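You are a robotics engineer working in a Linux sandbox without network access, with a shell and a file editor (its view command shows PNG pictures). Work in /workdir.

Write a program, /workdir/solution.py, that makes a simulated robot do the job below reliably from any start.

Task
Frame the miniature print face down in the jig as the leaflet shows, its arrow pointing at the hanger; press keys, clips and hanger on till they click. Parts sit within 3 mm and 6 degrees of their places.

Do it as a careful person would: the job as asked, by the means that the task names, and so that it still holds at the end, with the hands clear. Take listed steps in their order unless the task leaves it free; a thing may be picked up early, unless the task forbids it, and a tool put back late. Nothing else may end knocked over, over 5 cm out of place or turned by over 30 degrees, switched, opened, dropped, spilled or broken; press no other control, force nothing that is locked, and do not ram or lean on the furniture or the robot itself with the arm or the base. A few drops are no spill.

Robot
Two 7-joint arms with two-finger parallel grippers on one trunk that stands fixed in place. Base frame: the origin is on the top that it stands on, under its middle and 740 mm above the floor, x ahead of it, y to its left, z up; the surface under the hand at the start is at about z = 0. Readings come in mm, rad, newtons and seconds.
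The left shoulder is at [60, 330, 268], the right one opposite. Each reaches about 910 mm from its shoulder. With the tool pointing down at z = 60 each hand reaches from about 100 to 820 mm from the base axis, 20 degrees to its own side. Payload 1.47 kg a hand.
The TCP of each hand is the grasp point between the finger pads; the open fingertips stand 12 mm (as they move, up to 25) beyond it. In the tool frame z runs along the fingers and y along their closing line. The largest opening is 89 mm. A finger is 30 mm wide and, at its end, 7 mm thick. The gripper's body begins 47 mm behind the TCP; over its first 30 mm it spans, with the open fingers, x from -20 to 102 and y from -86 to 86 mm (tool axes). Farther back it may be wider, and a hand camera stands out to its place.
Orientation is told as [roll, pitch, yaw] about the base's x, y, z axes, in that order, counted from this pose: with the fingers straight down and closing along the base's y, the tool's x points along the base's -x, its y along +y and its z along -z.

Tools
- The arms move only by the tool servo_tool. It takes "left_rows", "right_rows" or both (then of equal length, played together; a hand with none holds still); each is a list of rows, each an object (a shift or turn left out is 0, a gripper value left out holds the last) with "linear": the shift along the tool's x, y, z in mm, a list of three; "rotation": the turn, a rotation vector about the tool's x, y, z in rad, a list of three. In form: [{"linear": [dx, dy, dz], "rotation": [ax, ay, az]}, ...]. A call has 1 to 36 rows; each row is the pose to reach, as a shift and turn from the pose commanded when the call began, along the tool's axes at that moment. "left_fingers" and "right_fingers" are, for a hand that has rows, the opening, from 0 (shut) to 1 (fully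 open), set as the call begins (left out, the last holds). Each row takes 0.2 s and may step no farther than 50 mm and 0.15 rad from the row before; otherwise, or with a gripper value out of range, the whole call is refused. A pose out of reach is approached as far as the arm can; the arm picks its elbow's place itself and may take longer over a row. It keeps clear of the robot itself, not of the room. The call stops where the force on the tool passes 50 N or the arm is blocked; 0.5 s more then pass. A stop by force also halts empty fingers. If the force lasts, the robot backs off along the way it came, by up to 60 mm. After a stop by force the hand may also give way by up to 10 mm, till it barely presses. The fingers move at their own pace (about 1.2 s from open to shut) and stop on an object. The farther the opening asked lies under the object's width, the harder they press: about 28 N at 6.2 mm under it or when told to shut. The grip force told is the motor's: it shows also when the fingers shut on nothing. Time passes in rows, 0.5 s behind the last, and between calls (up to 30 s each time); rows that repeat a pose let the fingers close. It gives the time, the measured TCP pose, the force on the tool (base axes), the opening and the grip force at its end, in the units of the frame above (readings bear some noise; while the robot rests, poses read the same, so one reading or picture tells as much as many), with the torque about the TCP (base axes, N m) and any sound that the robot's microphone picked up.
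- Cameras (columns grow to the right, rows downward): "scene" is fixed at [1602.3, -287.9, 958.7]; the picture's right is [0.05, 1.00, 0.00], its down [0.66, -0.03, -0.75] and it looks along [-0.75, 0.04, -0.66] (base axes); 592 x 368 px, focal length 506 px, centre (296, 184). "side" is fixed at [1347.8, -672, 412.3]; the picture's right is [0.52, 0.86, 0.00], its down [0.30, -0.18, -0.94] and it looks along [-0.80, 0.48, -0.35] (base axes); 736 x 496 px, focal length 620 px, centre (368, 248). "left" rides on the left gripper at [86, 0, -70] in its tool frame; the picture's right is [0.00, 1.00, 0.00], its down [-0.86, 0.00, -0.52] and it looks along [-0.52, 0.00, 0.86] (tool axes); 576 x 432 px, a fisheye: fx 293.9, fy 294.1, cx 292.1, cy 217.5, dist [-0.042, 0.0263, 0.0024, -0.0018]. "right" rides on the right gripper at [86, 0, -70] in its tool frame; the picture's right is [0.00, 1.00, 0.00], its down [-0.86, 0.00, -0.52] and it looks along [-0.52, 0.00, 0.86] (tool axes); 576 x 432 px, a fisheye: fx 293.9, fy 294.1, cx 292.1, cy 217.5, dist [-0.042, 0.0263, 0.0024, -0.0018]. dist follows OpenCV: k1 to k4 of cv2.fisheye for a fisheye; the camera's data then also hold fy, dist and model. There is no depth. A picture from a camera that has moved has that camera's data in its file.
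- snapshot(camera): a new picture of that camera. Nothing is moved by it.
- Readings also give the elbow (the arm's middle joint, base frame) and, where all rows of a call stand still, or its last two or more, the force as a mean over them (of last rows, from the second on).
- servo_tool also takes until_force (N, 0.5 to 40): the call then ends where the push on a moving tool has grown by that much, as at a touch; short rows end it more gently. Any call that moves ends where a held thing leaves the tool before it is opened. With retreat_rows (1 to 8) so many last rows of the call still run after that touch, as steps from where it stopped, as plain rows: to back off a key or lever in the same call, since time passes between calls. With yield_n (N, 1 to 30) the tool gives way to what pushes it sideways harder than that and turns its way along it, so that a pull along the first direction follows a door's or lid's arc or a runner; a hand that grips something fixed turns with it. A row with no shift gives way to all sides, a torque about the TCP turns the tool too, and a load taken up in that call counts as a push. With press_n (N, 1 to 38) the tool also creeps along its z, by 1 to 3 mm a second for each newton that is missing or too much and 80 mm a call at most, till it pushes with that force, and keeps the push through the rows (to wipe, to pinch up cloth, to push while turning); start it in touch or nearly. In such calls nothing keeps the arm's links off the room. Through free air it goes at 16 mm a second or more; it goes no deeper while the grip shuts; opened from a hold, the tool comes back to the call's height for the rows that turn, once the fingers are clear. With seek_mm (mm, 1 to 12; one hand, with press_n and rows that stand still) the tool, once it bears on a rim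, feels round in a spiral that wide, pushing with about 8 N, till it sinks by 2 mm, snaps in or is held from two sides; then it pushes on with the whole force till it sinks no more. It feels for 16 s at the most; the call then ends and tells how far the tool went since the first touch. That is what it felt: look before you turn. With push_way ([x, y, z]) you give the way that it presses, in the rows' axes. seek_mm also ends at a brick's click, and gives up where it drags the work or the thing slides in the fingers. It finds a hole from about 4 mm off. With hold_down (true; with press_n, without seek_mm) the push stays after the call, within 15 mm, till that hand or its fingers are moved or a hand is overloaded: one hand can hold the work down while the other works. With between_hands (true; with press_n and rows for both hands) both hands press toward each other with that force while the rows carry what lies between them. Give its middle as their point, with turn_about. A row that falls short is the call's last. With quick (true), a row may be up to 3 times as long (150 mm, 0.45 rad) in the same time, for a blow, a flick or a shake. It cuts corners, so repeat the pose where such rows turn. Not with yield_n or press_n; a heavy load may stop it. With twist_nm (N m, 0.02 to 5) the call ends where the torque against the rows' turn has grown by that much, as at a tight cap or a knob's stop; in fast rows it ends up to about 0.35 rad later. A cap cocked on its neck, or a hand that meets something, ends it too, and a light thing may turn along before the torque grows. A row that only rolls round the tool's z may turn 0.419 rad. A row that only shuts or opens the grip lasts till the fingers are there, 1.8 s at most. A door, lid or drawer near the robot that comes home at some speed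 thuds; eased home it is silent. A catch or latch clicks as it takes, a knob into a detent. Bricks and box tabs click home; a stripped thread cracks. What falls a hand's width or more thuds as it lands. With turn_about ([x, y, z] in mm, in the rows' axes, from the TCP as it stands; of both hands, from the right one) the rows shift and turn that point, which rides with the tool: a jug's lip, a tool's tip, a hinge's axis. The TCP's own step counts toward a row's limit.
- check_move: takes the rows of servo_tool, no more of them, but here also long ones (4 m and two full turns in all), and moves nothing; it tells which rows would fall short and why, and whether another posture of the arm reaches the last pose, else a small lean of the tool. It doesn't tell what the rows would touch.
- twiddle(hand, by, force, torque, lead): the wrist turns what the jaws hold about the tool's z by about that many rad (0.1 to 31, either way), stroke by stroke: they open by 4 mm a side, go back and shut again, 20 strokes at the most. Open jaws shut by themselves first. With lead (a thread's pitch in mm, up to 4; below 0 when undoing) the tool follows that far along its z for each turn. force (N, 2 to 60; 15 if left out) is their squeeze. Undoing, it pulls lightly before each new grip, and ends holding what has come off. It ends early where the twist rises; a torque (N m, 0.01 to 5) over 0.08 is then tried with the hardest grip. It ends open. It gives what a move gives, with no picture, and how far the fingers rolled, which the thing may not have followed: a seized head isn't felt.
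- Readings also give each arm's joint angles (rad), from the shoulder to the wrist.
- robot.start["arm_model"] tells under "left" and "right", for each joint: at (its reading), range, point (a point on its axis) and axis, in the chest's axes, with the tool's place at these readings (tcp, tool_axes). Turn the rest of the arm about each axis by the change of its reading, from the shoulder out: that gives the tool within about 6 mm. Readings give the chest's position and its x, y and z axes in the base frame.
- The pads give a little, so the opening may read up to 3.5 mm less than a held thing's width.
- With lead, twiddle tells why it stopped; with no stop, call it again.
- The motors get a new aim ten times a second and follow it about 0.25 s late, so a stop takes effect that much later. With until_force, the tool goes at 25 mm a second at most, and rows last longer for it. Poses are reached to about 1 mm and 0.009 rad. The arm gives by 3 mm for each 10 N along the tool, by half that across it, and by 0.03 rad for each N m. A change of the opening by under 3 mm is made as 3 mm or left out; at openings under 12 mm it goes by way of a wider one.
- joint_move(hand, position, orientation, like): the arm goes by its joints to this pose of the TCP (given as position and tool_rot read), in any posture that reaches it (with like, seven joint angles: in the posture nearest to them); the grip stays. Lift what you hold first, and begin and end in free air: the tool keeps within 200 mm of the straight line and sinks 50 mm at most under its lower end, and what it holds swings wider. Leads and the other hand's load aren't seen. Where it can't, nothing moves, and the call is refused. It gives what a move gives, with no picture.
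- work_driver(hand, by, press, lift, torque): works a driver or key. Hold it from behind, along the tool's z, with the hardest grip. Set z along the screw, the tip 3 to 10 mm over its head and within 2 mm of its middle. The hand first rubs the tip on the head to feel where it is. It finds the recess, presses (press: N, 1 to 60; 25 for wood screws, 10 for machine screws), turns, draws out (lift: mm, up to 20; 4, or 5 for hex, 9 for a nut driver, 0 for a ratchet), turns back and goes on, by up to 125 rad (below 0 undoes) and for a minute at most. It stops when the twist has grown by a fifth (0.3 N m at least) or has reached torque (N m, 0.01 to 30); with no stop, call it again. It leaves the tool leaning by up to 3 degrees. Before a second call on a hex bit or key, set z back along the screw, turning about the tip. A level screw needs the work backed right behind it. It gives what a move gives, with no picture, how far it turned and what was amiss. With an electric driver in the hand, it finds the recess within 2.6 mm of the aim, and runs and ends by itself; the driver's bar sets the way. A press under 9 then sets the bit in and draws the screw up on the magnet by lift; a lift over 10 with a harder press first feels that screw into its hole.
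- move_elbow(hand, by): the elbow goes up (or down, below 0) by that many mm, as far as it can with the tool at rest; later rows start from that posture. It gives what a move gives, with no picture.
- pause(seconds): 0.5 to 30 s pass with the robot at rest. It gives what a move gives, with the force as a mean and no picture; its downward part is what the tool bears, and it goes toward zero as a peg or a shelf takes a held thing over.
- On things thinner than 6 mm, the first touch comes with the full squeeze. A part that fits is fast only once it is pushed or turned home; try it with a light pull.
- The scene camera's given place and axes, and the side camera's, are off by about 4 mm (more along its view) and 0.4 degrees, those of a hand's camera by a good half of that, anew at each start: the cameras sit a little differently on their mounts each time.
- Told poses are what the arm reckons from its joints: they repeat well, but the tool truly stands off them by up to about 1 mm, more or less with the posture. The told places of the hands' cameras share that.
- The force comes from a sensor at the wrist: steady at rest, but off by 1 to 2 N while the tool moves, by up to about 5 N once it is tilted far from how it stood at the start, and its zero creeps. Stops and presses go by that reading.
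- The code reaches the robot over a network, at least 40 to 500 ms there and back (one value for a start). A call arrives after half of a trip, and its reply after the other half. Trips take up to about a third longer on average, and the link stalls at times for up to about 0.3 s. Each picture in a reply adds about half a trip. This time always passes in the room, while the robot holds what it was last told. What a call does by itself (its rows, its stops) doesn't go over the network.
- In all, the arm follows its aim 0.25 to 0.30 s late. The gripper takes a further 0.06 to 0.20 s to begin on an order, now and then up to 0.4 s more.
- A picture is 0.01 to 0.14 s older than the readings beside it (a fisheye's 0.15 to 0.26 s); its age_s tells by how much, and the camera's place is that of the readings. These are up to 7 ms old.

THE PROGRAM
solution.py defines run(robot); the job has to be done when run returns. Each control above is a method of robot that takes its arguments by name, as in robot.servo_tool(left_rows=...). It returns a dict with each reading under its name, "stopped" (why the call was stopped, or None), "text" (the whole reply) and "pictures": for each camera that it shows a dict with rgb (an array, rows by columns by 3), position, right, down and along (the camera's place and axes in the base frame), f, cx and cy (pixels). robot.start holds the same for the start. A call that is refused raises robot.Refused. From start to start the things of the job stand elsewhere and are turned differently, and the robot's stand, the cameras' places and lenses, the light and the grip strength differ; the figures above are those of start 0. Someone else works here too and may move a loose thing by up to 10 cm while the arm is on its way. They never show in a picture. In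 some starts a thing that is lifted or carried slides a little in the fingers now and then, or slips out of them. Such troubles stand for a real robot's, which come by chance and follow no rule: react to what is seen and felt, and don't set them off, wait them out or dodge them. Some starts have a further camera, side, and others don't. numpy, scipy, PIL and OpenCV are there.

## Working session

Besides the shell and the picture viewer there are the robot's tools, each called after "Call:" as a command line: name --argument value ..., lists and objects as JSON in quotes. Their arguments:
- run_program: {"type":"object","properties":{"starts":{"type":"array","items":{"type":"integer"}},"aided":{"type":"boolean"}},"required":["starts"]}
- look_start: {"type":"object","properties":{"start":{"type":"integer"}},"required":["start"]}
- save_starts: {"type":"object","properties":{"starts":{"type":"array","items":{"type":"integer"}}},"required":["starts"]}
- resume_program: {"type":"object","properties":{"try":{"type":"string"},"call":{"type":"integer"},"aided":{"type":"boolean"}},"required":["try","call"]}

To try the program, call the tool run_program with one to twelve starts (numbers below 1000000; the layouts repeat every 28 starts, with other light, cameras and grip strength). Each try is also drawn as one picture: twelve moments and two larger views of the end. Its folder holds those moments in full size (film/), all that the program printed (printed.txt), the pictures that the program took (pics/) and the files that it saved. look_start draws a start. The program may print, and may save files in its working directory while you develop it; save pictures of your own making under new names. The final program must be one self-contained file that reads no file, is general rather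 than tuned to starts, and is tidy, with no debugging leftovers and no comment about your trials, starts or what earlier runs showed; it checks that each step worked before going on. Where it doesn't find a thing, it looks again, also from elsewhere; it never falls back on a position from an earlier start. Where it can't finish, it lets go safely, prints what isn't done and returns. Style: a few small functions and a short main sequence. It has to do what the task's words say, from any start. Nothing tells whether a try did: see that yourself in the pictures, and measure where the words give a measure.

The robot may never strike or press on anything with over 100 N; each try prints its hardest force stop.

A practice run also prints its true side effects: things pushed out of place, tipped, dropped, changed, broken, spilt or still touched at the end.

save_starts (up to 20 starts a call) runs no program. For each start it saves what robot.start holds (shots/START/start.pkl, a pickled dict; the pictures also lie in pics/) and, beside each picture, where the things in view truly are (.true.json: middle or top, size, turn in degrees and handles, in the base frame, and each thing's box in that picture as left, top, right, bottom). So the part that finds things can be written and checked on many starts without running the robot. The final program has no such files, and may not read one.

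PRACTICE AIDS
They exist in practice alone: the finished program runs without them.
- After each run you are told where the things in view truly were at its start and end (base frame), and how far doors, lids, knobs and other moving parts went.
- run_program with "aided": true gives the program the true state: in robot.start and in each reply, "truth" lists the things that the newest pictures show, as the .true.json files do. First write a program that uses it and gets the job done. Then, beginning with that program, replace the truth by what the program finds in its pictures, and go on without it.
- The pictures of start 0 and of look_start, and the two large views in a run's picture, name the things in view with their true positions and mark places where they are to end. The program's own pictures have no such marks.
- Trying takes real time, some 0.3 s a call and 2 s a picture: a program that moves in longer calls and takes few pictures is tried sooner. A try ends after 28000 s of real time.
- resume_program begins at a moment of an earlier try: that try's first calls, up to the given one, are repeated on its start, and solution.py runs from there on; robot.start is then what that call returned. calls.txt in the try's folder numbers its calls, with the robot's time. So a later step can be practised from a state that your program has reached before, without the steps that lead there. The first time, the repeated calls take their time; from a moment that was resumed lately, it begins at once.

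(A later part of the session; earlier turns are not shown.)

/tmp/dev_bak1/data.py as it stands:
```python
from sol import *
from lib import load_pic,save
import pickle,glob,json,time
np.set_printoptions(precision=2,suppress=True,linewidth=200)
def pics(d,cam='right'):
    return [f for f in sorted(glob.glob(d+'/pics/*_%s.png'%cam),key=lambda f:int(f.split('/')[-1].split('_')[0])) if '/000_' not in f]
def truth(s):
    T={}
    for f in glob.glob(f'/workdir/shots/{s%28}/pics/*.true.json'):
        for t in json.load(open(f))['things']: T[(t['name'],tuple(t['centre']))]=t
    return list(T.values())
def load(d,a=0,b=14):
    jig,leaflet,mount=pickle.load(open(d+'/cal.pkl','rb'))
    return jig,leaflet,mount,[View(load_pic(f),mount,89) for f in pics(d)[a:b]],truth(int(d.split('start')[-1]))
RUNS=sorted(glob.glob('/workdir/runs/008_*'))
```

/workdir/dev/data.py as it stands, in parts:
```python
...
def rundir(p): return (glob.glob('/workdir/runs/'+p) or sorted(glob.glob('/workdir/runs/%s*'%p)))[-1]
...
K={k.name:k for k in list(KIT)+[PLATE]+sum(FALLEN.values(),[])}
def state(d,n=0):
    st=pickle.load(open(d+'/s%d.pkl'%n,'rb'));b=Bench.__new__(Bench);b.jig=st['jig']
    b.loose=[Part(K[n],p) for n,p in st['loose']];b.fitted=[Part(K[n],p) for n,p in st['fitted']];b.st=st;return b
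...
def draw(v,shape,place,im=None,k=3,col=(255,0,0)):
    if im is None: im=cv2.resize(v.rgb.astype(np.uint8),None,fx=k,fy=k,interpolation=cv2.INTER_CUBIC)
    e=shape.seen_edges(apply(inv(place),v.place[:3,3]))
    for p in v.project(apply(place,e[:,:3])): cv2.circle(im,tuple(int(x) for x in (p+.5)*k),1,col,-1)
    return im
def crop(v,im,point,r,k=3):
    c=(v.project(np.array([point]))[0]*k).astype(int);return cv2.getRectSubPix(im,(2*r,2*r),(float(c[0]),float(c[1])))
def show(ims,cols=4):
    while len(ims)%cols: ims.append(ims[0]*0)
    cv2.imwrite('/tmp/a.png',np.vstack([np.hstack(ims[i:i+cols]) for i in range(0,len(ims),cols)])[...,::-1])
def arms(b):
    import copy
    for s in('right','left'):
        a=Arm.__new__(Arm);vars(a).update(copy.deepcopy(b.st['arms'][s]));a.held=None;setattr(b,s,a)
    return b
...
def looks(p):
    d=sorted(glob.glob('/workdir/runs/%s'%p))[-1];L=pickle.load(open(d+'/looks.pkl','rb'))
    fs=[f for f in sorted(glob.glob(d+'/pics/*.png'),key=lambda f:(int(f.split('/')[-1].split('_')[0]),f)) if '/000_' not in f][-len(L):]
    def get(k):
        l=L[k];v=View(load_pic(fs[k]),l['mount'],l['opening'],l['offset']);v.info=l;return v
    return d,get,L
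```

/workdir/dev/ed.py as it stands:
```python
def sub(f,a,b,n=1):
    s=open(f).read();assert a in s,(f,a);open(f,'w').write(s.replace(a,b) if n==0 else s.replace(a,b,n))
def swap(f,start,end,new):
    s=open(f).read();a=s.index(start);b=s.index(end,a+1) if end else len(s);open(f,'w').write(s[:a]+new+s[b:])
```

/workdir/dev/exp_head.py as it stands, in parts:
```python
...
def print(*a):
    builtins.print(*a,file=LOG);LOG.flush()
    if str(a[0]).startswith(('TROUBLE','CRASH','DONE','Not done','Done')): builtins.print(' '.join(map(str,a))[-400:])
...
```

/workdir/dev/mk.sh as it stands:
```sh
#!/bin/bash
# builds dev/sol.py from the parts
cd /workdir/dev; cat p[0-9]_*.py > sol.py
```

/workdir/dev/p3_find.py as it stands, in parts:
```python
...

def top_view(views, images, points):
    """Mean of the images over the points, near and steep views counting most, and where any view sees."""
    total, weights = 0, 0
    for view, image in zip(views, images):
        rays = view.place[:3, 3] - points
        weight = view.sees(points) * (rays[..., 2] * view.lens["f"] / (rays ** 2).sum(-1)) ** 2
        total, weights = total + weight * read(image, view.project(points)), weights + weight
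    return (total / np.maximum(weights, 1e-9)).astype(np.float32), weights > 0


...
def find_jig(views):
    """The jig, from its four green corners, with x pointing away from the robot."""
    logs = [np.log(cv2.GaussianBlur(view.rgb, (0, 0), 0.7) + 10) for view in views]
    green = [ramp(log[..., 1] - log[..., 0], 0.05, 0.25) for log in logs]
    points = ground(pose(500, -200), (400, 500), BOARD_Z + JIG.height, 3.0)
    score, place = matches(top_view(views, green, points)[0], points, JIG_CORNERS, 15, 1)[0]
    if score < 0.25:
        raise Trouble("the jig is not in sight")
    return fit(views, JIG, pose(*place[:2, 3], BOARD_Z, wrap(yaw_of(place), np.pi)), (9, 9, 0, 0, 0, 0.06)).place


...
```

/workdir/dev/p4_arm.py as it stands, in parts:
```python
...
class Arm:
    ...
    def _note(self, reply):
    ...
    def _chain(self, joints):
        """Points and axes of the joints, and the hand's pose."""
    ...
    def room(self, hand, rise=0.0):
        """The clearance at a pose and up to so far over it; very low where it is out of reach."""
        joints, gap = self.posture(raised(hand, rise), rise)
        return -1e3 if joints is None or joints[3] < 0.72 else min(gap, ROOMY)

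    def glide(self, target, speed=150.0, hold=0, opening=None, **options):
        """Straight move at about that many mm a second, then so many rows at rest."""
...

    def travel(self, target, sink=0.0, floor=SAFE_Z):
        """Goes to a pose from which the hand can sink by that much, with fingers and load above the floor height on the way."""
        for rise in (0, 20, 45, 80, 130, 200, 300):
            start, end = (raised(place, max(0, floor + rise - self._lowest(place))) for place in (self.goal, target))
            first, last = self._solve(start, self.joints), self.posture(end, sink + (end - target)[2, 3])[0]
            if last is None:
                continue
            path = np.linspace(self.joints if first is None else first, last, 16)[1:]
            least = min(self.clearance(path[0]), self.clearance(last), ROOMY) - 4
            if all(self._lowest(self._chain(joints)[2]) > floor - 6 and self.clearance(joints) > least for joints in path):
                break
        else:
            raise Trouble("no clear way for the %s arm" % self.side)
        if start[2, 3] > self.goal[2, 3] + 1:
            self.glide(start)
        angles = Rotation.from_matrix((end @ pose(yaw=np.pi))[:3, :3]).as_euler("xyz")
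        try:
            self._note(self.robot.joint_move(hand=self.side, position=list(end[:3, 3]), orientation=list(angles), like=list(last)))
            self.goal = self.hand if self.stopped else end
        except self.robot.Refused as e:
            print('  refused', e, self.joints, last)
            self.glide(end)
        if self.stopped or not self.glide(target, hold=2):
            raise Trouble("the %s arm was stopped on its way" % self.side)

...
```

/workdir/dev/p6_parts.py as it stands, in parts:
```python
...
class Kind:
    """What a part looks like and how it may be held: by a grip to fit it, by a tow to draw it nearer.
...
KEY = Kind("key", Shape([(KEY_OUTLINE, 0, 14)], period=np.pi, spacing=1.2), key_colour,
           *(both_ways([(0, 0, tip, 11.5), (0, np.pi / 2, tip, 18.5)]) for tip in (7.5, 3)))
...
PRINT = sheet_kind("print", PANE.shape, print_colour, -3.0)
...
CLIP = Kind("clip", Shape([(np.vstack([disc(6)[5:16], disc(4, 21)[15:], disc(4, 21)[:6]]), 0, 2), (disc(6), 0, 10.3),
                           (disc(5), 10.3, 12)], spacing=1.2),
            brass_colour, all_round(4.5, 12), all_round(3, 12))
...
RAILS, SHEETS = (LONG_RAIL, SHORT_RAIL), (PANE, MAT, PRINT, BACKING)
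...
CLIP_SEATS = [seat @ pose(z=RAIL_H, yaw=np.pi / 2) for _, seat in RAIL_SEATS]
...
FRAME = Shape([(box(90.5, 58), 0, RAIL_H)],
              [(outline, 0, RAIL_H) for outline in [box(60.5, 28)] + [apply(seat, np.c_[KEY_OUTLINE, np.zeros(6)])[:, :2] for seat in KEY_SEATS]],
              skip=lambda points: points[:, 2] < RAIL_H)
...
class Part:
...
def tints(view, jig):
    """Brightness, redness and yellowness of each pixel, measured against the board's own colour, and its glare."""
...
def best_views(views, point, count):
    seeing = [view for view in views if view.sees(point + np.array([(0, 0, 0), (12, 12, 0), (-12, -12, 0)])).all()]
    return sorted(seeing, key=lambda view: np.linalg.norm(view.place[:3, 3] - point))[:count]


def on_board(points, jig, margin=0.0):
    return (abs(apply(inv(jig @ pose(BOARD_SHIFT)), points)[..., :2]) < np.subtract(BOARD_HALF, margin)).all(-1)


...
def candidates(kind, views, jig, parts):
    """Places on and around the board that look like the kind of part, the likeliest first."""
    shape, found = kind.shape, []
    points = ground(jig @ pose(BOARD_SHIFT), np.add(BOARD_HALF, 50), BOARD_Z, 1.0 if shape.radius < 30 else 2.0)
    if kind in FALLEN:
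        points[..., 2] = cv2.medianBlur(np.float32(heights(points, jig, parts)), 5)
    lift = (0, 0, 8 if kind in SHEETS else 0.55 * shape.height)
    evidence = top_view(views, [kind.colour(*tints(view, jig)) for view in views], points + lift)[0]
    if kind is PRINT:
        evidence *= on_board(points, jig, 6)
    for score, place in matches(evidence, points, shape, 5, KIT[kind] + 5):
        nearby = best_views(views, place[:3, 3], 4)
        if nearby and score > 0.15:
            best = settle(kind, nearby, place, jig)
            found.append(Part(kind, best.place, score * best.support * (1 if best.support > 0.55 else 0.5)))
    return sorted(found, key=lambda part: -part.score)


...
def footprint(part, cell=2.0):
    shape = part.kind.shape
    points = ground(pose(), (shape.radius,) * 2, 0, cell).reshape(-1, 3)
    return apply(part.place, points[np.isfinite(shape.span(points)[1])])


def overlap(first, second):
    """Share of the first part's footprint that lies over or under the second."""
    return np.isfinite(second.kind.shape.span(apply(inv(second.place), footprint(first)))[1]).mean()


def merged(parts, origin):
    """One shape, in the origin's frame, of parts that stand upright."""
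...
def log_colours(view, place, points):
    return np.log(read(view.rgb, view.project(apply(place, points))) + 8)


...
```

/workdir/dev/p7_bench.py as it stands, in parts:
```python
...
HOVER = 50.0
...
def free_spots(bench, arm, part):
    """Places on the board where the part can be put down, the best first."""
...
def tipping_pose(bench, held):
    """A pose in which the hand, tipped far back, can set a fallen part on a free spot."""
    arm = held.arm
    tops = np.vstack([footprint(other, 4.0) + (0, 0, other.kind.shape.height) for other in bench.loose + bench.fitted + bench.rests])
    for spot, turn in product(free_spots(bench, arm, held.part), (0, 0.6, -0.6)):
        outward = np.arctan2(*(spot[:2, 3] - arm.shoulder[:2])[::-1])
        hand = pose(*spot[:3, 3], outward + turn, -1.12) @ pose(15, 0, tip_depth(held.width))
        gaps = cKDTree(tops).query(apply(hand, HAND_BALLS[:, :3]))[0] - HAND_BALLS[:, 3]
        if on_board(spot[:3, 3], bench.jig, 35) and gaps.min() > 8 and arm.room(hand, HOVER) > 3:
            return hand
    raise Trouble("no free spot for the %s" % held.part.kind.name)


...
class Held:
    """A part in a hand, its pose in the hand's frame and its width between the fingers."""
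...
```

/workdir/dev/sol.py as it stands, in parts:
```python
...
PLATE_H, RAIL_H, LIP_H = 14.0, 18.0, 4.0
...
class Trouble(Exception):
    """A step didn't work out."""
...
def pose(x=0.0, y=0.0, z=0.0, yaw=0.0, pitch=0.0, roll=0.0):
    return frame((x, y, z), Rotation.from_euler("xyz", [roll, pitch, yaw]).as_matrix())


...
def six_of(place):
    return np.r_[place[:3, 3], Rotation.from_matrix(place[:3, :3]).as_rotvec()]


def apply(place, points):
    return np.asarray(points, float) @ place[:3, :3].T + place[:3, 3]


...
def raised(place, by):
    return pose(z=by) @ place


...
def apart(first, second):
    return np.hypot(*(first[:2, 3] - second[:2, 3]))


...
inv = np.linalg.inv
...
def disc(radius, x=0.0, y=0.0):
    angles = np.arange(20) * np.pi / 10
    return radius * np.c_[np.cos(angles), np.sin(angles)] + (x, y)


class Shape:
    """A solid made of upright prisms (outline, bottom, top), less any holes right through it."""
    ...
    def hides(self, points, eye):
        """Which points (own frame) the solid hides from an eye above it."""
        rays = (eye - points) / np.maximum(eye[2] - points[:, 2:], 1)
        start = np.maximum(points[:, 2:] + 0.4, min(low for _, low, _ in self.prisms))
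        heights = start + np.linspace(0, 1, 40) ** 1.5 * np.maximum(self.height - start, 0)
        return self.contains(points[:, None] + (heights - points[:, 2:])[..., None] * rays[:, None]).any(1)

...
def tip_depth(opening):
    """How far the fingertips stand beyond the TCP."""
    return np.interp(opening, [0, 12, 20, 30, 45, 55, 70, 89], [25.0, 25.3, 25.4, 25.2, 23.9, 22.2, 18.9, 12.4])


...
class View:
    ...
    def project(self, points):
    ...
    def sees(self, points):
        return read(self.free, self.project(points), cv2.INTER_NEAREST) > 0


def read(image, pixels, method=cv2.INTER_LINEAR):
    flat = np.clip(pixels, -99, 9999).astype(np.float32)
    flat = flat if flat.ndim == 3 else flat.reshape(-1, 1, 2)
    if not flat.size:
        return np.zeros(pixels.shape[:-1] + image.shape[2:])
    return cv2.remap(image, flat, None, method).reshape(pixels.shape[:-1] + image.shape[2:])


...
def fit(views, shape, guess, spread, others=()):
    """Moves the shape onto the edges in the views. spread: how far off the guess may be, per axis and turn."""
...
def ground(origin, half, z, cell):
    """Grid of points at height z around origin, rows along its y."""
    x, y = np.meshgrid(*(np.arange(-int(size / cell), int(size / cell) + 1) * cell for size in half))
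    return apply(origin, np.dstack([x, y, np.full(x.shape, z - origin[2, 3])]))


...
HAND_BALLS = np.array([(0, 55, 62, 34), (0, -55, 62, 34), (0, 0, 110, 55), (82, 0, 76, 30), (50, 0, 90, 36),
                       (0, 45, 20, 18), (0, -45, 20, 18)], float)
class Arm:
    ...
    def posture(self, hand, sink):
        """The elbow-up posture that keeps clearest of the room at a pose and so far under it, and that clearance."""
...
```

View /tmp/a.png

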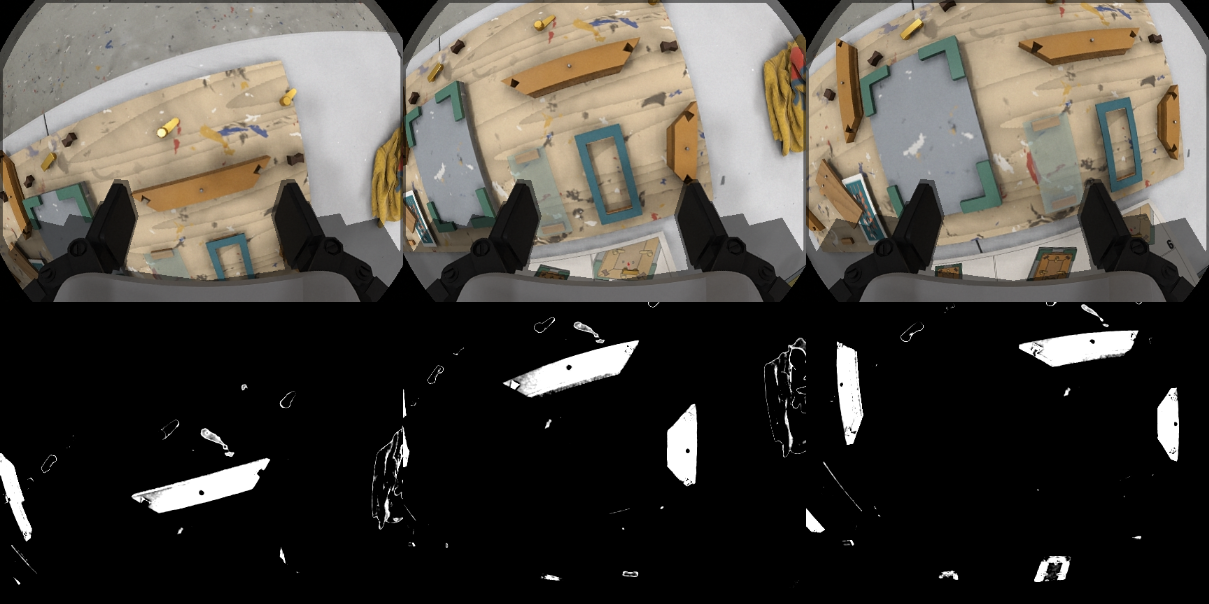

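```bash
cd /workdir/dev && cat > /tmp/e.py <<'E'
import sys;sys.path.insert(0,'/workdir/dev')
from ed import *
sub('p3_find.py','''def top_view(views, images, points):
    """Mean of the images over the points, near and steep views counting most, and where any view sees."""
    total, weights = 0, 0
    for view, image in zip(views, images):
        rays = view.place[:3, 3] - points
        weight = view.sees(points) * (rays[..., 2] * view.lens["f"] / (rays ** 2).sum(-1)) ** 2
        total, weights = total + weight * read(image, view.project(points)), weights + weight
    return (total / np.maximum(weights, 1e-9)).astype(np.float32), weights > 0
''','''def top_view(views, images, points, levels=(0,)):
    """What the images show at all these levels over each point, near and steep views counting most."""
    total, weights = 0, 0
    for view, image in zip(views, images):
        rays = view.place[:3, 3] - points
        pixels = [view.project(points + (0, 0, level)) for level in levels]
        seen = np.min([read(view.free, each, cv2.INTER_NEAREST) for each in pixels], 0)
        weight = seen * (rays[..., 2] * view.lens["f"] / (rays ** 2).sum(-1)) ** 2
        total, weights = total + weight * np.min([read(image, each) for each in pixels], 0), weights + weight
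    return (total / np.maximum(weights, 1e-9)).astype(np.float32)
''')
sub('p3_find.py','top_view(views, green, points)[0]','top_view(views, green, points)')
sub('p6_parts.py','''    lift = (0, 0, 8 if kind in SHEETS else 0.55 * shape.height)
    evidence = top_view(views, [kind.colour(*tints(view, jig)) for view in views], points + lift)[0]
''','''    levels = (8,) if kind in SHEETS else (2, 16) if kind in RAILS else (2, 12) if kind is KEY else (0.55 * shape.height,)
    evidence = top_view(views, [kind.colour(*tints(view, jig)) for view in views], points, levels)
''')
E
python3 /tmp/e.py; sh mk.sh
cat > t_surv.py <<'E'
from data import *
from multiprocessing import Pool
def surveys(p):
    d=sorted(glob.glob('/workdir/runs/%s'%p))[-1];ks=[];out=[]
    for l in open(d+'/log.txt'):
        if l.startswith('   #'): ks.append(int(l[4:]))
        if l.startswith('  examine'): ks=ks[:-3]
        if l.startswith('survey'): out.append(ks[-10:])
    return out
def job(a):
    p,n,ks,names=a;d,get,L=looks(p);b=state(d,0 if p<'027' else 1);vs=[get(k) for k in ks];s='%s.%d'%(p,n)
    for name in names:
        kind=K[name];c=candidates(kind,vs,b.jig,b.fitted[:1]);true=[q for q in b.loose if q.kind is kind]
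        ok=[max([x.score for x in c if apart(x.place,q.place)<3] or [0]) for q in true]
        bad=[x.score for x in c if all(overlap(x,q)<.3 for q in b.loose)]
        s+=' | %s %s x%.2f'%(name[:5],' '.join('%.2f'%v for v in ok),max(bad or [0]))
    return s
if __name__=='__main__':
    names=sys.argv[1].split(',')
    J=[(d.split('/')[-1],0,surveys(d.split('/')[-1])[0],names) for d in sorted(glob.glob('/workdir/runs/024_*'))]
    for p in('027_start0','027_start3','027_start5','027_start6'): J+=[(p,n,ks,names) for n,ks in enumerate(surveys(p)) if 0<n<4]
    with Pool(6) as P: print('\n'.join(P.map(job,J)))
E
nproc; time python3 t_surv.py "long rail,short rail,key"
```

```text
2
024_start0.0 | long  0.71 0.67 x0.00 | short 0.66 0.66 x0.00 | key 0.71 0.58 0.62 0.52 x0.00
024_start1.0 | long  0.62 0.68 x0.00 | short 0.70 0.64 x0.00 | key 0.67 0.61 0.57 0.57 x0.00
024_start10.0 | long  0.67 0.65 x0.00 | short 0.57 0.63 x0.00 | key 0.68 0.59 0.62 0.52 x0.00
024_start11.0 | long  0.69 0.69 x0.00 | short 0.67 0.63 x0.00 | key 0.59 0.64 0.66 0.59 x0.00
024_start12.0 | long  0.64 0.53 x0.00 | short 0.62 0.58 x0.00 | key 0.55 0.56 0.47 0.49 x0.00
024_start14.0 | long  0.71 0.70 x0.00 | short 0.62 0.62 x0.00 | key 0.68 0.67 0.65 0.54 x0.00
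024_start3.0 | long  0.71 0.65 x0.00 | short 0.67 0.64 x0.00 | key 0.63 0.59 0.62 0.59 x0.00
024_start4.0 | long  0.66 0.72 x0.00 | short 0.64 0.65 x0.00 | key 0.69 0.62 0.61 0.58 x0.00
024_start5.0 | long  0.68 0.67 x0.00 | short 0.69 0.67 x0.00 | key 0.63 0.57 0.62 0.64 x0.00
024_start6.0 | long  0.69 0.67 x0.00 | short 0.68 0.67 x0.00 | key 0.62 0.67 0.66 0.44 x0.00
024_start8.0 | long  0.72 0.71 x0.00 | short 0.66 0.71 x0.00 | key 0.59 0.61 0.67 0.66 x0.00
024_start9.0 | long  0.70 0.52 x0.00 | short 0.70 0.59 x0.00 | key 0.61 0.62 0.56 0.50 x0.00
027_start0.1 | long  0.68 0.64 x0.12 | short 0.66 x0.57 | key 0.58 0.60 0.60 x0.00
027_start0.2 | long  0.69 0.69 x0.11 | short 0.66 x0.63 | key 0.60 0.57 0.62 x0.00
027_start0.3 | long  0.69 0.68 x0.11 | short 0.66 x0.63 | key 0.63 0.64 0.65 x0.67
027_start3.1 | long  0.67 0.68 x0.00 | short 0.63 0.66 x0.00 | key 0.54 0.54 0.51 0.49 x0.00
027_start3.2 | long  0.75 0.67 x0.00 | short 0.64 0.64 x0.00 | key 0.57 0.58 0.60 0.53 x0.00
027_start3.3 | long  0.67 0.68 x0.00 | short 0.66 0.64 x0.00 | key 0.72 0.54 0.53 0.51 x0.00
027_start5.1 | long  0.67 0.66 x0.00 | short 0.63 0.55 x0.00 | key 0.64 0.58 0.62 0.53 x0.00
027_start5.2 | long  0.76 0.73 x0.00 | short 0.68 0.64 x0.00 | key 0.64 0.56 0.60 0.51 x0.00
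027_start5.3 | long  0.66 0.56 x0.00 | short 0.65 0.66 x0.00 | key 0.65 0.57 0.63 0.47 x0.00
027_start6.1 | long  0.64 0.70 x0.00 | short 0.56 0.67 x0.00 | key 0.51 0.57 0.58 0.49 x0.00
027_start6.2 | long  0.74 0.63 x0.00 | short 0.67 0.63 x0.00 | key 0.58 0.53 0.48 0.44 x0.05
027_start6.3 | long  0.64 0.69 x0.00 | short 0.59 0.65 x0.00 | key 0.68 0.57 0.61 0.54 x0.00
real	1m23.963s
user	2m31.853s
sys	0m4.638s
```

```bash
cd /workdir/dev && cat > t.py <<'E'
from data import *
for p,n in (('027_start3',1),('027_start5',1),('024_start11',0),('024_start8',13)):
    b=arms(state(rundir(p),n));b.rests=[];a=b.right
    part=[q for q in b.loose if q.kind is CLIP][1];b.loose.remove(part)
    tops = np.vstack([footprint(other, 4.0) + (0, 0, other.kind.shape.height) for other in b.loose + b.fitted]);T=cKDTree(tops)
    sp=[s for s in free_spots(b,a,part) if on_board(s[:3,3],b.jig,25)];print(p,len(sp))
    for turn in (0,1.1,-1.1,1.57,-1.57,2.1,-2.1,2.6,-2.6):
        r=[]
        for spot in sp[:24:3]:
            outward = np.arctan2(*(spot[:2, 3] - a.shoulder[:2])[::-1])
            hand = pose(*spot[:3, 3], outward + turn, -1.12) @ pose(15, 0, tip_depth(12))
            gaps = T.query(apply(hand, HAND_BALLS[:, :3]))[0] - HAND_BALLS[:, 3]
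            j,g=a.posture(raised(hand,HOVER),HOVER)
            r.append('%d/%d%s'%(gaps.min(),g,'' if j is None else '(%.1f,%.1f)'%(j[4],j[5])))
        print(turn,' '.join(r))
E
python3 t.py
```

```text
027_start3 96
0 -4/0(0.1,-1.1) -5/-6 -4/8(0.0,-1.2) -6/8(0.0,-1.1) -4/17(-0.3,-1.2) -6/-1(0.1,-1.1) -4/8(0.0,-1.0) -6/8(0.0,-1.1)
1.1 7/17(1.4,1.1) -4/17(1.3,1.2) -4/17(1.4,1.2) -4/17(1.4,1.1) -4/17(1.4,1.1) -6/17(1.4,1.1) -5/17(1.4,1.1) -6/17(1.4,1.1)
-1.1 -4/17(-1.4,1.1) -8/17(-1.3,1.2) -6/17(-1.4,1.2) -3/17(-1.4,1.1) -6/17(-1.4,1.1) -6/17(-1.4,1.1) -6/17(-1.4,1.1) -6/17(-1.4,1.1)
1.57 -7/17(1.0,1.5) -4/17(0.9,1.4) -4/17(1.0,1.5) -4/17(1.0,1.5) -6/17(1.4,1.8) 0/17(1.0,1.5) -6/17(1.4,1.8) -6/17(1.0,1.5)
-1.57 -4/17(-1.0,1.5) -6/17(-0.9,1.4) 6/17(-1.0,1.5) 9/17(-1.0,1.5) 2/17(-1.0,1.6) -6/17(-1.0,1.5) -6/17(-1.0,1.6) 7/17(-1.0,1.5)
2.1 -8/-6 -4/17(0.6,1.8) -4/17(0.7,2.0) -3/-6 -6/-6 -7/-6 -6/-6 -5/-6
-2.1 -7/-6 -6/17(-0.6,1.8) 6/17(-0.7,2.0) 5/-6 1/-6 -6/-6 4/-6 35/-6
2.6 -6/-6 -4/17(0.3,2.1) 7/-6 18/-6 15/-6 -6/-6 2/-6 6/-6
-2.6 -8/-6 -8/17(-0.3,2.1) 3/-6 10/-6 10/-6 -6/-6 7/-6 24/-6
027_start5 119
0 -6/8(0.0,-1.3) -6/8(0.0,-1.2) -6/8(0.0,-1.2) -6/8(0.0,-1.2) -6/8(0.0,-1.2) -5/8(0.0,-1.2) -6/8(0.0,-1.3) -6/-6
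1.1 -8/17(1.5,1.4) -6/17(1.5,1.4) -6/17(1.5,1.4) -6/17(1.5,1.4) -4/16(1.5,1.4) -5/17(1.5,1.4) -8/17(1.5,1.4) -8/17(1.3,1.2)
-1.1 -8/17(-1.4,1.2) -6/17(-1.4,1.2) -6/17(-1.4,1.2) -5/17(-1.4,1.2) -4/17(-1.4,1.2) -6/17(-1.4,1.2) -8/17(-1.4,1.2) 23/-3(-1.3,1.2)
1.57 -8/17(1.5,2.0) -6/17(1.5,2.0) 1/17(1.6,2.1) 1/16(1.6,2.1) -1/17(2.2,2.5) -4/17(2.2,2.5) -8/17(1.5,2.0) -6/17(0.9,1.4)
-1.57 -5/17(-1.0,1.5) 0/17(-1.0,1.5) 6/17(-1.0,1.5) 7/17(-1.0,1.5) 15/17(-1.0,1.5) 5/17(-1.0,1.5) -5/17(-1.0,1.5) 48/17(-1.1,1.6)
2.1 3/10(1.9,2.6) 3/8(2.0,2.6) 6/-6 6/-6 -1/-6 -4/-3(2.1,2.5) 3/12(1.9,2.6) -4/17(0.8,1.9)
-2.1 5/17(-0.7,1.9) 3/17(-0.7,2.0) 9/17(-0.7,2.0) 15/-6 24/-6 16/17(-0.7,2.0) 6/17(-0.7,1.9) 25/17(-0.6,1.7)
2.6 8/-6 22/-6 25/-6 19/-6 19/-6 13/-6 12/-6 -8/17(1.3,2.6)
-2.6 9/-6 13/-6 30/-6 37/-6 59/-6 51/-6 5/-6 3/17(-0.3,2.0)
024_start11 117
0 -6/7(0.0,-1.0) -6/-4(-0.1,-1.3) -3/-6 -5/-6 -5/-6 -4/-6 -7/-6 -8/-6
1.1 -6/17(2.6,2.2) -4/17(1.4,1.2) -6/17(1.4,1.2) -6/17(1.3,1.2) -6/17(1.3,1.2) -6/17(1.3,1.2) -4/17(1.4,1.2) -4/17(1.4,1.2)
-1.1 -6/17(-1.4,1.1) -4/17(-1.4,1.2) -6/17(-1.4,1.2) -1/17(-1.3,1.2) -3/17(-1.3,1.2) -4/17(-1.3,1.2) -6/17(-1.4,1.2) -6/17(-1.4,1.2)
1.57 -6/-3(2.4,2.4) -4/17(1.5,2.0) -6/17(1.4,2.0) -6/16(1.1,1.6) -6/17(1.1,1.6) -4/17(1.1,1.6) -4/17(1.1,1.7) -4/17(1.2,1.7)
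-1.57 9/17(-0.6,1.4) -2/17(-1.0,1.5) -4/17(-1.0,1.5) -6/17(-0.9,1.4) -6/17(-0.9,1.4) -6/17(-0.9,1.4) -3/17(-0.9,1.5) -7/17(-1.0,1.5)
2.1 -6/-6 -5/4(1.9,2.6) -4/13(1.7,2.6) -4/5(0.9,2.0) -4/6(0.8,1.9) -4/7(0.9,2.0) -4/17(1.7,2.6) -4/17(1.7,2.6)
-2.1 1/-6 11/17(-0.7,1.9) -1/17(-0.6,1.8) -6/17(-0.6,1.8) -5/17(-0.6,1.8) -6/17(-0.6,1.8) -7/17(-0.6,1.8) -8/17(-0.6,1.8)
2.6 1/-6 -6/-6 -6/-6 -6/-6 -6/12(1.3,2.6) -4/-6 -4/-4(0.7,2.3) -4/-6
-2.6 7/-6 5/-6 -2/-6 -3/17(-0.1,2.1) -4/17(-0.1,2.0) -3/17(-0.1,2.1) 6/17(-0.0,2.2) 8/-6
024_start8 119
0 17/-6 17/-6 12/-6 11/-6 16/-6 12/-6 11/0(0.0,-1.5) 12/8(0.0,-1.5)
1.1 8/17(1.3,1.2) 11/17(1.3,1.2) 13/17(1.3,1.2) 13/17(1.3,1.2) 10/17(1.3,1.2) 7/17(1.3,1.2) -4/17(1.3,1.2) 10/17(1.3,1.2)
-1.1 7/17(-1.3,1.2) 11/17(-1.3,1.2) 9/17(-1.3,1.2) 7/17(-1.3,1.2) 12/17(-1.3,1.2) 14/17(-1.3,1.2) 9/17(-1.3,1.2) 22/17(-1.3,1.2)
1.57 8/17(0.9,1.4) 8/17(0.9,1.4) -1/17(0.9,1.4) 0/17(0.9,1.4) 16/17(0.9,1.4) 8/17(0.9,1.4) -18/17(0.9,1.4) 27/17(0.9,1.4)
-1.57 11/17(-0.9,1.4) 21/17(-0.9,1.4) 22/17(-0.9,1.4) 7/17(-0.9,1.4) 30/17(-0.9,1.4) 33/17(-0.9,1.4) 21/17(-0.9,1.4) 40/17(-0.9,1.4)
2.1 13/17(0.6,1.7) 13/17(0.6,1.8) 3/17(0.6,1.8) 2/17(0.6,1.7) 39/17(0.6,1.8) 24/17(0.6,1.7) -17/17(0.6,1.8) 39/17(0.6,1.8)
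-2.1 33/17(-0.6,1.7) 46/17(-0.6,1.8) 45/17(-0.6,1.8) 20/17(-0.6,1.7) 56/17(-0.6,1.8) 57/17(-0.6,1.7) 48/17(-0.6,1.8) 67/17(-0.6,1.8)
2.6 37/17(0.3,2.0) 37/17(0.3,2.1) 23/17(0.3,2.1) 23/17(0.3,2.0) 64/17(0.3,2.1) 48/17(0.3,2.0) 0/17(0.4,2.1) 67/17(0.4,2.1)
-2.6 58/17(-0.3,2.0) 71/17(-0.3,2.1) 71/17(-0.3,2.1) 44/17(-0.3,2.0) 79/17(-0.3,2.1) 75/17(-0.3,2.0) 52/17(-0.4,2.1) 91/17(-0.4,2.1)
```

```bash
cd /workdir/runs && grep -A1 refused 024_*/log.txt | grep -v '^--' | cut -c1-230 | head -50; grep -h '!!' 024_*/log.txt | sed 's/[0-9.]\+/N/g' | sort | uniq -c | sort -rn | head -20
```

```text
024_start10/log.txt:  refused it found no way there; nothing moved [ 2.52 -0.42 -1.77  2.35 -0.59  0.8  -2.63] [0.1  0.15 0.   2.29 0.   0.7  2.46]
024_start10/log.txt-   #70
024_start12/log.txt:  refused it found no way there; nothing moved [ 0.89  0.01  0.29  2.21 -0.15  1.29  2.83] [ 1.08  0.46  0.    1.6  -0.18  1.43  2.72]
024_start12/log.txt-   #87
024_start5/log.txt:  refused it found no way there; nothing moved [-0.37  0.5   0.04  2.    0.   -0.26 -0.03] [-0.04  0.17  0.    2.19  1.69  0.4  -2.04]
024_start5/log.txt-  put down [  61. -135.] 0.7489743394619595
024_start5/log.txt:  refused it found no way there; nothing moved [ 1.99 -1.06 -1.89  1.57 -1.04  1.29 -0.52] [0.17 0.27 0.   2.13 0.   0.75 2.53]
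024_start5/log.txt-   #71
024_start5/log.txt:  refused it found no way there; nothing moved [ 0.62  0.89 -0.64  1.54  1.99  0.18 -1.5 ] [ 0.84  0.67 -1.    2.38 -0.55 -0.71  0.86]
024_start5/log.txt-  put down [  46. -120.] 0.5824797222436189
     87    !! ['heard: snap']
     13    !! ['the right forearm leant on something, up to N N']
      1    !! ['stopped (right hand): the held thing left the tool; the commanded pose is now the measured one']
```

```bash
cd /workdir/dev && cat > /tmp/e.py <<'E'
import sys;sys.path.insert(0,'/workdir/dev')
from ed import *
swap('p4_arm.py','''        angles = Rotation.from_matrix((end @ pose(yaw=np.pi))''','''        if self.stopped or not self.glide(target''','''        self._swing(last, end)
''')
sub('p4_arm.py','''    def travel(self''','''    def _swing(self, joints, end, splits=2):
        """Goes to a pose by the joints. Where that is refused it goes in halves, or at last in a straight line."""
        angles = Rotation.from_matrix((end @ pose(yaw=np.pi))[:3, :3]).as_euler("xyz")
        try:
            self._note(self.robot.joint_move(hand=self.side, position=list(end[:3, 3]), orientation=list(angles), like=list(joints)))
            self.goal = self.hand if self.stopped else end
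        except self.robot.Refused:
            print('  refused', splits, self.joints, joints)
            if not splits:
                self.glide(end)
                return
            middle = (self.joints + joints) / 2
            self._swing(middle, self._chain(middle)[2], splits - 1)
            if not self.stopped:
                self._swing(joints, end, splits - 1)

    def travel(self''')
swap('p7_bench.py','''    for spot, turn in product(free_spots(bench, arm, held.part), (0, 0.6''','''    raise Trouble("no free spot for the %s" % held.part''','''    for spot, turn in product(free_spots(bench, arm, held.part), (-1.6, 1.6, -2.1, 2.1, -1.1, 1.1, -2.6)):
        outward = np.arctan2(*(spot[:2, 3] - arm.shoulder[:2])[::-1])
        hand = pose(*spot[:3, 3], outward + turn, -1.12) @ pose(15, 0, tip_depth(held.width))
        gaps = tops.query(apply(hand, HAND_BALLS[:, :3]))[0] - HAND_BALLS[:, 3]
        if on_board(spot[:3, 3], bench.jig, 30) and gaps.min() > 4 and arm.room(hand, HOVER) > 12:
            return hand
''')
sub('p7_bench.py','''    tops = np.vstack([footprint(other, 4.0) + (0, 0, other.kind.shape.height) for other in bench.loose + bench.fitted + bench.rests])
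''','''    tops = cKDTree(np.vstack([footprint(other, 4.0) + (0, 0, other.kind.shape.height) for other in bench.loose + bench.fitted + bench.rests]))
''')
E
python3 /tmp/e.py; sh mk.sh; cat > t.py <<'E'
from data import *
for p,n in [('024_start%d'%s,n) for s in (0,1,3,4,5,6,8,9,10,11,12,14) for n in (0,4)]:
    try: b=arms(state(rundir(p),n))
    except: continue
    b.rests=[];a=b.right
    part=[q for q in b.loose if q.kind is KEY][1];b.loose.remove(part)
    t=time.time()
    try: h=tipping_pose(b,Held(a,part,pose(),12));print(p,n,h[:3,3],a.posture(raised(h,25),25)[0],round(time.time()-t,1))
    except Trouble as e: print(p,n,e)
E
python3 t.py
```

```text
024_start0 0 [490.11  -3.79  33.52] [ 1.02  0.85  0.    1.55 -0.96  1.5   2.48] 0.1
024_start0 4 [490.11  -3.79  33.52] [ 1.02  0.85  0.    1.55 -0.96  1.5   2.48] 0.1
024_start1 0 [456.31 -42.5   33.52] [ 0.95  1.    0.    1.26 -0.64  1.83  2.6 ] 0.1
024_start1 4 [448.69 -45.03  33.52] [ 1.04  0.71  0.    1.8  -0.94  1.46  2.59] 0.1
024_start3 0 [453.18  20.51  33.52] [ 1.04  1.16  0.    0.97 -0.67  1.93  2.51] 0.1
024_start3 4 [445.85  17.22  33.52] [ 1.12  0.8   0.    1.65 -0.95  1.49  2.52] 0.1
024_start4 0 [523.62 -76.21  33.52] [ 0.88  0.82  0.    1.61 -0.96  1.49  2.51] 0.4
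024_start4 4 [ 661.09 -369.88   33.52] [-0.39  0.73  0.    1.78  1.39  1.14 -2.45] 0.2
024_start5 0 [ 612.79 -118.82   33.52] [ 1.03  1.07 -0.5   1.31 -0.59  1.36  2.22] 0.1
024_start5 4 [515.64 -87.29  33.52] [ 0.88  0.79  0.    1.66 -0.95  1.48  2.53] 0.1
024_start6 0 [500.92 -13.36  33.52] [ 1.    0.86  0.    1.54 -0.96  1.51  2.48] 0.1
024_start6 4 [500.92 -13.36  33.52] [ 1.    0.86  0.    1.54 -0.96  1.51  2.48] 0.1
024_start8 0 [477.39 -21.57  33.52] [ 0.95  1.12  0.    1.04 -0.66  1.91  2.54] 0.1
024_start8 4 [469.79 -24.18  33.52] [ 1.03  0.78  0.    1.68 -0.95  1.48  2.54] 0.2
024_start9 0 [ 611.   -119.48   33.52] [ 0.72  1.    0.    1.29 -0.97  1.55  2.38] 0.1
024_start9 4 [ 611.   -119.48   33.52] [ 0.72  1.    0.    1.29 -0.97  1.55  2.38] 0.1
024_start10 0 [ 625.92 -362.51   33.52] [-0.4   0.65  0.    1.92  1.4   1.14 -2.51] 0.3
024_start10 4 [ 630.69 -204.97   33.52] [ 0.57  0.98  0.    1.32 -0.97  1.55  2.39] 0.1
024_start11 0 [ 632.78 -138.44   33.52] [ 0.97  1.11 -0.5   1.23 -0.58  1.39  2.19] 0.1
024_start12 0 [553.73 -62.81  33.52] [ 0.86  0.91  0.    1.45 -0.97  1.52  2.44] 0.3
024_start12 4 [ 647.19 -263.72   33.52] [ 0.3   1.28 -1.    1.25  1.74  2.08 -2.47] 0.1
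024_start14 0 [487.34 -10.34  33.52] [ 0.95  1.2   0.    0.89 -0.68  1.95  2.49] 0.1
024_start14 4 [ 471.93 -128.18   33.52] [ 0.88  0.66  0.    1.89 -0.93  1.44  2.62] 0.1
```

```bash
cd /workdir/dev && python3 st.py 024; grep -A22 'STEP 12' ../runs/024_start8/log.txt | cut -c1-200
```

```text
SLID 024_start12 16  0.74 [ 0.52 -0.16 -0.2 0. -0.66 0.03] 0.82 [-0.33 -0.21 -1.11 0. -0.28 0.03]
SLID 024_start14 16  0.85 [ 1.39 0.05 -0.17 -0. -0.65 -0.03] 0.87 [ 0.15 0.05 -1.59 -0. -0.05 -0.03]
SLID /024_start4 1  0.69 [ 0.58 -0.47 -0.07 -0. -0.79 0.43] 0.94 [ 0.58 -0.04 -2.26 -0. -2.83 0.12]
SLID /024_start5 8  0.71 [ 0.21 -0.89 -0.06 -0. 1.07 -0.31] 0.91 [ 0.13 -0.4 -4.21 0. -0.96 0.08]
SLID /024_start5 15  0.86 [ 0.14 0. -0.24 0. 0. -0.11] 0.95 [-0.32 0.03 -1.24 0. -1.72 -0.17]
SLID /024_start6 15  0.75 [-0.17 0.03 -0.05 0. 0.35 -0.03] 0.84 [-0.38 0.04 -0.18 0. 1.37 -0.07]
SLID /024_start8 16  0.69 [ 1.49 0.09 -0.21 -0. -0.44 0. ] 0.79 [ 0.02 -0.22 -1.5 0. -1.35 -0.02]
step 0: tries 1 1 1 3 1 3 1 3 3 1 1 1
     res mean [ 0.07 -0.11  0.25 -0.11] sd [0.38 0.16 0.14 0.03]
step 1: tries 1 1 1 2 1 1 1 1 1 1 1 2
     res mean [-0.19 -0.37 -0.07  0.05] sd [0.36 0.23 0.15 0.13]
step 2: tries 1 2 1 1 1 1 1 1 1 1 1 1
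     res mean [ 0.05 -0.    0.31 -0.14] sd [0.35 0.21 0.15 0.09]
step 3: tries 1 1 1 0 1 1 1 1 1 1 1 1
     res mean [-0.17 -0.4   0.05  0.05] sd [0.35 0.26 0.15 0.12]
step 4: down 6.2 6.1 7.0s 6.4s 5.5 0.2 6.4s 5.3 5.1 5.7 6.3 | F 14 14 14 14 14 14 14 14 14 14 14
step 5: down -0.2 5.7 -0.2 5.3 5.5 5.3 5.7 6.3 -0.1 -0.5 5.2 | F 14 14 14 14 14 14 14 14 14 14 14
step 6: down -0.3 -1.1 -0.2 0.1 -0.1 5.3 5.2 6.4 -0.1 4.7 5.1 | F 14 14 14 14 14 14 14 14 14 14 14
step 7: down -0.3 7.3 -0.2 -0.1 6.4s 5.6 6.2 5.8 6.4 5.8 6.6 | F 14 14 14 14 14 14 14 14 14 14 14
step 12: down 4.3 0.5 3.6 0.2 -0.4 6.2ss -0.2 0.2 3.6 | F 30 30 22 30 22 22 30 22 30
     res mean [ 1.13  0.88 -0.03  0.79] sd [0.3  0.29 0.08 3.12] yaw [ 0.6 -0.1 -1.1 -1.1 -0.5  0.9 -1.3  0.4  9.4]
step 13: down 0.3 1.1 3.8 0.4 3.8 0.5 0.2 1.1 0.4 | F 30 22 22 22 22 30 14 22 30
     res mean [ 0.46 -0.11  0.08  1.05] sd [0.25 0.21 0.15 1.32] yaw [ 1.  -0.4  3.9  1.2 -0.8  0.5  1.9  0.4  1.8]
step 14: down 0.6 0.3 0.7 0.5 0.7 0.4 4.8 0.7 0.3 | F 30 22 30 30 30 30 22 38 30
     res mean [ 0.72 -0.09 -0.29  0.13] sd [0.24 0.2  0.09 0.74] yaw [-0.9 -0.4  0.6  1.3  0.8 -0.8  0.2  0.7 -0.2]
step 15: down 4.2 0.7 3.7 4.4 0.6 3.3 4.3 0.5 | F 22 30 30 30 38 22 22 22
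     res mean [ 0.35  0.31  0.08 -1.34] sd [0.14 0.11 0.11 0.62] yaw [-1.3 -0.8 -1.8 -0.9 -1.9 -1.  -2.4 -0.5]
step 16: down -0.2 0.4 3.1s 1.6 0.9 3.0 0.1 2.8 | F 22 22 6 22 22 30 22 14
     res mean [-1.34 -0.45 -0.01  0.2 ] sd [0.75 0.51 0.33 0.88] yaw [-0.3  1.3 -0.6 -1.1  0.2 -0.   0.4  1.7]
STEP 12 clip call 397
   #71
  pick clip support 0.92 [-0.15  0.42  0.1   0.01] cost 0.0 tilt 0.0 width 12 twist 0.244
  grip 12.4 28.2 [ 0.02  0.58 -0.2 ] twist 0.234
   #72
  held  0.85 [-0.08 -0.   -0.17  0.    0.2  -1.07] 0.82 [-0.39  0.02 -0.71  0.   -0.26 -1.14]
   #73
  held  0.84 [-0.28  0.08 -0.13  0.    0.42 -0.23] 0.85 [-0.53  0.05 -0.41  0.    0.85 -0.16]
  line 0.90/545 base [-0.38 -0.44  0.84  0.  ] miss [ 0.28 -0.43 -0.82 -0.11  0.18 -0.18]
   #74
  held  0.87 [-0.22  0.   -0.12  0.    0.43  0.02] 0.87 [-0.54 -0.11 -0.36  0.    1.21  0.35]
  line 0.92/544 base [ 0.29 -0.27  1.19  0.01] miss [-0.35  0.17 -0.03 -0.11  0.58 -0.03]
  down 3.576334376669706 [-0.83 -0.01]
  press 6 [ 561.7 -291.9   71.5] [0.  0.4 5. ]
  top [-0.82 -0.24 -1.39]
  press 14 [ 561.6 -292.2   77.2] [-0.1  0.2 12.3]
  press 22 [ 561.6 -292.3   76.9] [ 0.  -0.2 20.6]
   !! ['heard: snap']
  press 30 [ 561.2 -292.2   75.8] [-1.7 -0.8 30.5]
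   #75
  result clip 0.85/126 [1.62 0.93 0.01 0.13 0.2  9.35]
STEP 13 clip call 427
   #76
```

```bash
cd /workdir/dev && cat > t.py <<'E'
from data import *
PIN=Shape([(disc(2.2),0,6)],spacing=.5)
guide=merged([Part(Kind("frame", FRAME, None), pose(z=PLATE_H))], pose())
ims=[];R=[[],[],[],[]]
for s in (0,3,5,6,10,12,14):
    d,get,L=looks('024_start%d'%s);b=state(d,8);ks=[];step_=0;lg=open(d+'/log.txt').read().split('\n')
    for i,l in enumerate(lg):
        if l.startswith('STEP'): step_=int(l.split()[1])
        if l.startswith('   #') and 4<=step_<=12 and (lg[i+2].startswith('  line') or lg[i+1].startswith('  result')): ks.append(int(l[4:]))
    vs=[]
    for k in ks:
        v=get(k);oth=[(K[v.info['kind']].shape,v.hand@v.info['in_hand'])] if v.info['kind'] else []
        f=fit([v],guide,b.jig,(2.5,2.5,.5,0,0,.012),oth)
        v.place=b.jig@inv(f.place)@v.place;v.oth=oth;vs.append(v)
    out=[]
    for n,seat in enumerate(CLIP_SEATS):
        seat=b.jig@seat
        use=[v for v in vs[:-1] if v.sees(seat[None,:3,3])[0] and not any(sh.hides(apply(inv(w),seat[None,:3,3]),apply(inv(w),v.place[:3,3]))[0] for sh,w in v.oth)]
        f=fit(use,PIN,seat,(2,2,0,0,0,0));m=six_of(inv(seat)@f.place)[:2];R[n].append(m);out.append('%s %.2f/%d'%(m,f.support,len(use)))
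        if s in(0,3): v=min(use,key=lambda v:np.linalg.norm(v.place[:3,3]-seat[:3,3]));ims.append(crop(v,draw(v,PIN,seat,k=6),seat[:3,3],120,6))
    print(s,out)
for r in R: print(np.mean(r,0),np.std(r,0))
show(ims)
E
python3 t.py
```

```text
0 ['[-0.23 -0.25] 0.54/13', '[0.1 0.2] 0.62/16', '[-0.23  0.19] 0.54/20', '[-0.19  0.24] 0.71/11']
3 ['[-0.04 -0.42] 0.58/16', '[-0.    0.08] 0.64/21', '[-0.28  0.08] 0.56/24', '[-0.34  0.39] 0.63/12']
5 ['[-0.32 -0.61] 0.48/16', '[-0.29 -0.15] 0.51/18', '[ 0.31 -0.05] 0.56/15', '[-0.47  0.51] 0.54/10']
6 ['[-0.42 -0.34] 0.45/13', '[-0.17 -0.31] 0.55/17', '[0.28 0.13] 0.57/15', '[-0.11  0.07] 0.50/11']
10 ['[-0.12 -0.08] 0.60/12', '[-0.04 -0.1 ] 0.61/15', '[0.14 0.2 ] 0.60/17', '[-0.28  0.14] 0.72/6']
12 ['[-0.26 -0.33] 0.48/12', '[-0.1   0.51] 0.39/13', '[0.22 0.02] 0.52/17', '[-0.25  0.11] 0.67/6']
14 ['[-0.49 -0.19] 0.52/18', '[-0.27 -0.18] 0.57/17', '[-0.02  0.23] 0.53/21', '[-0.5   0.16] 0.62/9']
[-0.27 -0.32] [0.14 0.16]
[-0.11  0.01] [0.13 0.26]
[0.06 0.11] [0.22 0.1 ]
[-0.31  0.23] [0.13 0.15]
```

View /tmp/a.png

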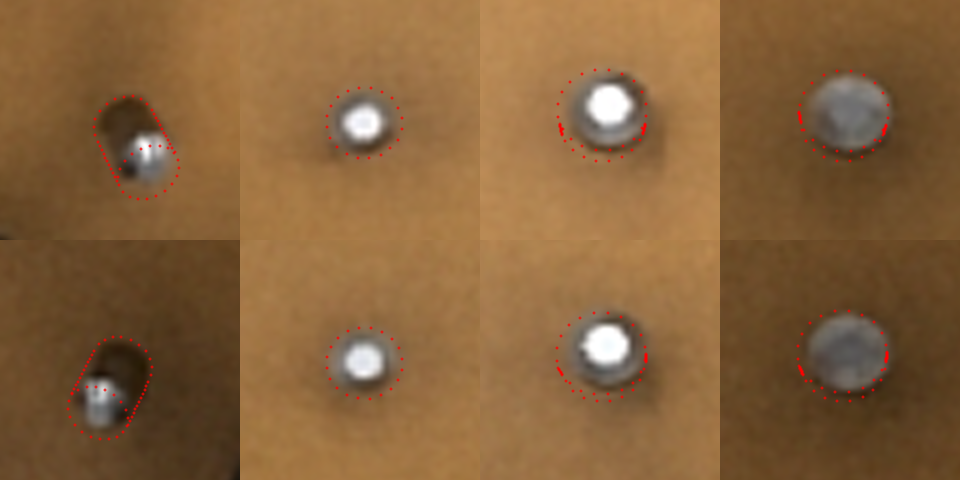

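```bash
cd /workdir/dev && cat > t.py <<'E'
from data import *
for s in (0,3,5,6,10,12,14,8):
    d,get,L=looks('024_start%d'%s);b=state(d,0);out=[]
    def sh(v,p):
        c=log_colours(v,p,ground(pose(), (45, 18), 2, 2.0));return '%.2f/%.2f'%(np.mean(c[...,1]-c[...,0]>.3),np.mean(c.min(-1)>np.log(165)))
    ks=[k for k,l in enumerate(L) if l['kind']=='print' and l['side']=='right']
    for k in ks[:2]: v=get(k);out.append(sh(v,v.hand@v.info['in_hand']))
    pr=[p for p in b.loose if p.kind is PRINT]
    if pr: out+=['up']+[sh(v,pr[0].place) for v in best_views([get(k) for k in range(4,14)],pr[0].place[:3,3],2)]
    print(s,out,[l.split()[1][:5] for l in open(d+'/log.txt') if l.startswith('  probe')])
E
python3 t.py
```

```text
0 ['0.02/0.50', '0.00/0.59', 'up', '0.39/0.03', '0.39/0.02'] ['-0.51', '-0.52', '-0.20', '-0.21']
3 ['0.02/0.48', '0.00/0.50', 'up', '0.38/0.02', '0.35/0.02'] ['0.322', '0.483', '0.650', '0.234']
5 ['0.03/0.54', '0.00/0.61', 'up', '0.48/0.05', '0.46/0.04'] ['0.103', '-0.03', '0.047', '-0.00']
6 ['0.03/0.52', '0.00/0.64'] ['-0.43', '-0.17', '-0.44', '-0.78']
10 ['0.02/0.53', '0.00/0.56', 'up', '0.53/0.04', '0.50/0.07'] ['-0.10', '-0.07', '-0.31', '-0.36']
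12 ['0.00/0.40', '0.00/0.59', 'up', '0.47/0.03', '0.41/0.04'] ['-0.39', '-0.06', '-0.24', '-0.07']
14 ['0.01/0.40', '0.00/0.68'] ['-0.39', '-0.23', '-0.51', '-0.66']
8 ['0.02/0.52', '0.00/0.46', 'up', '0.49/0.05', '0.46/0.07'] ['-0.42', '-0.25', '-0.57', '-0.89']
```

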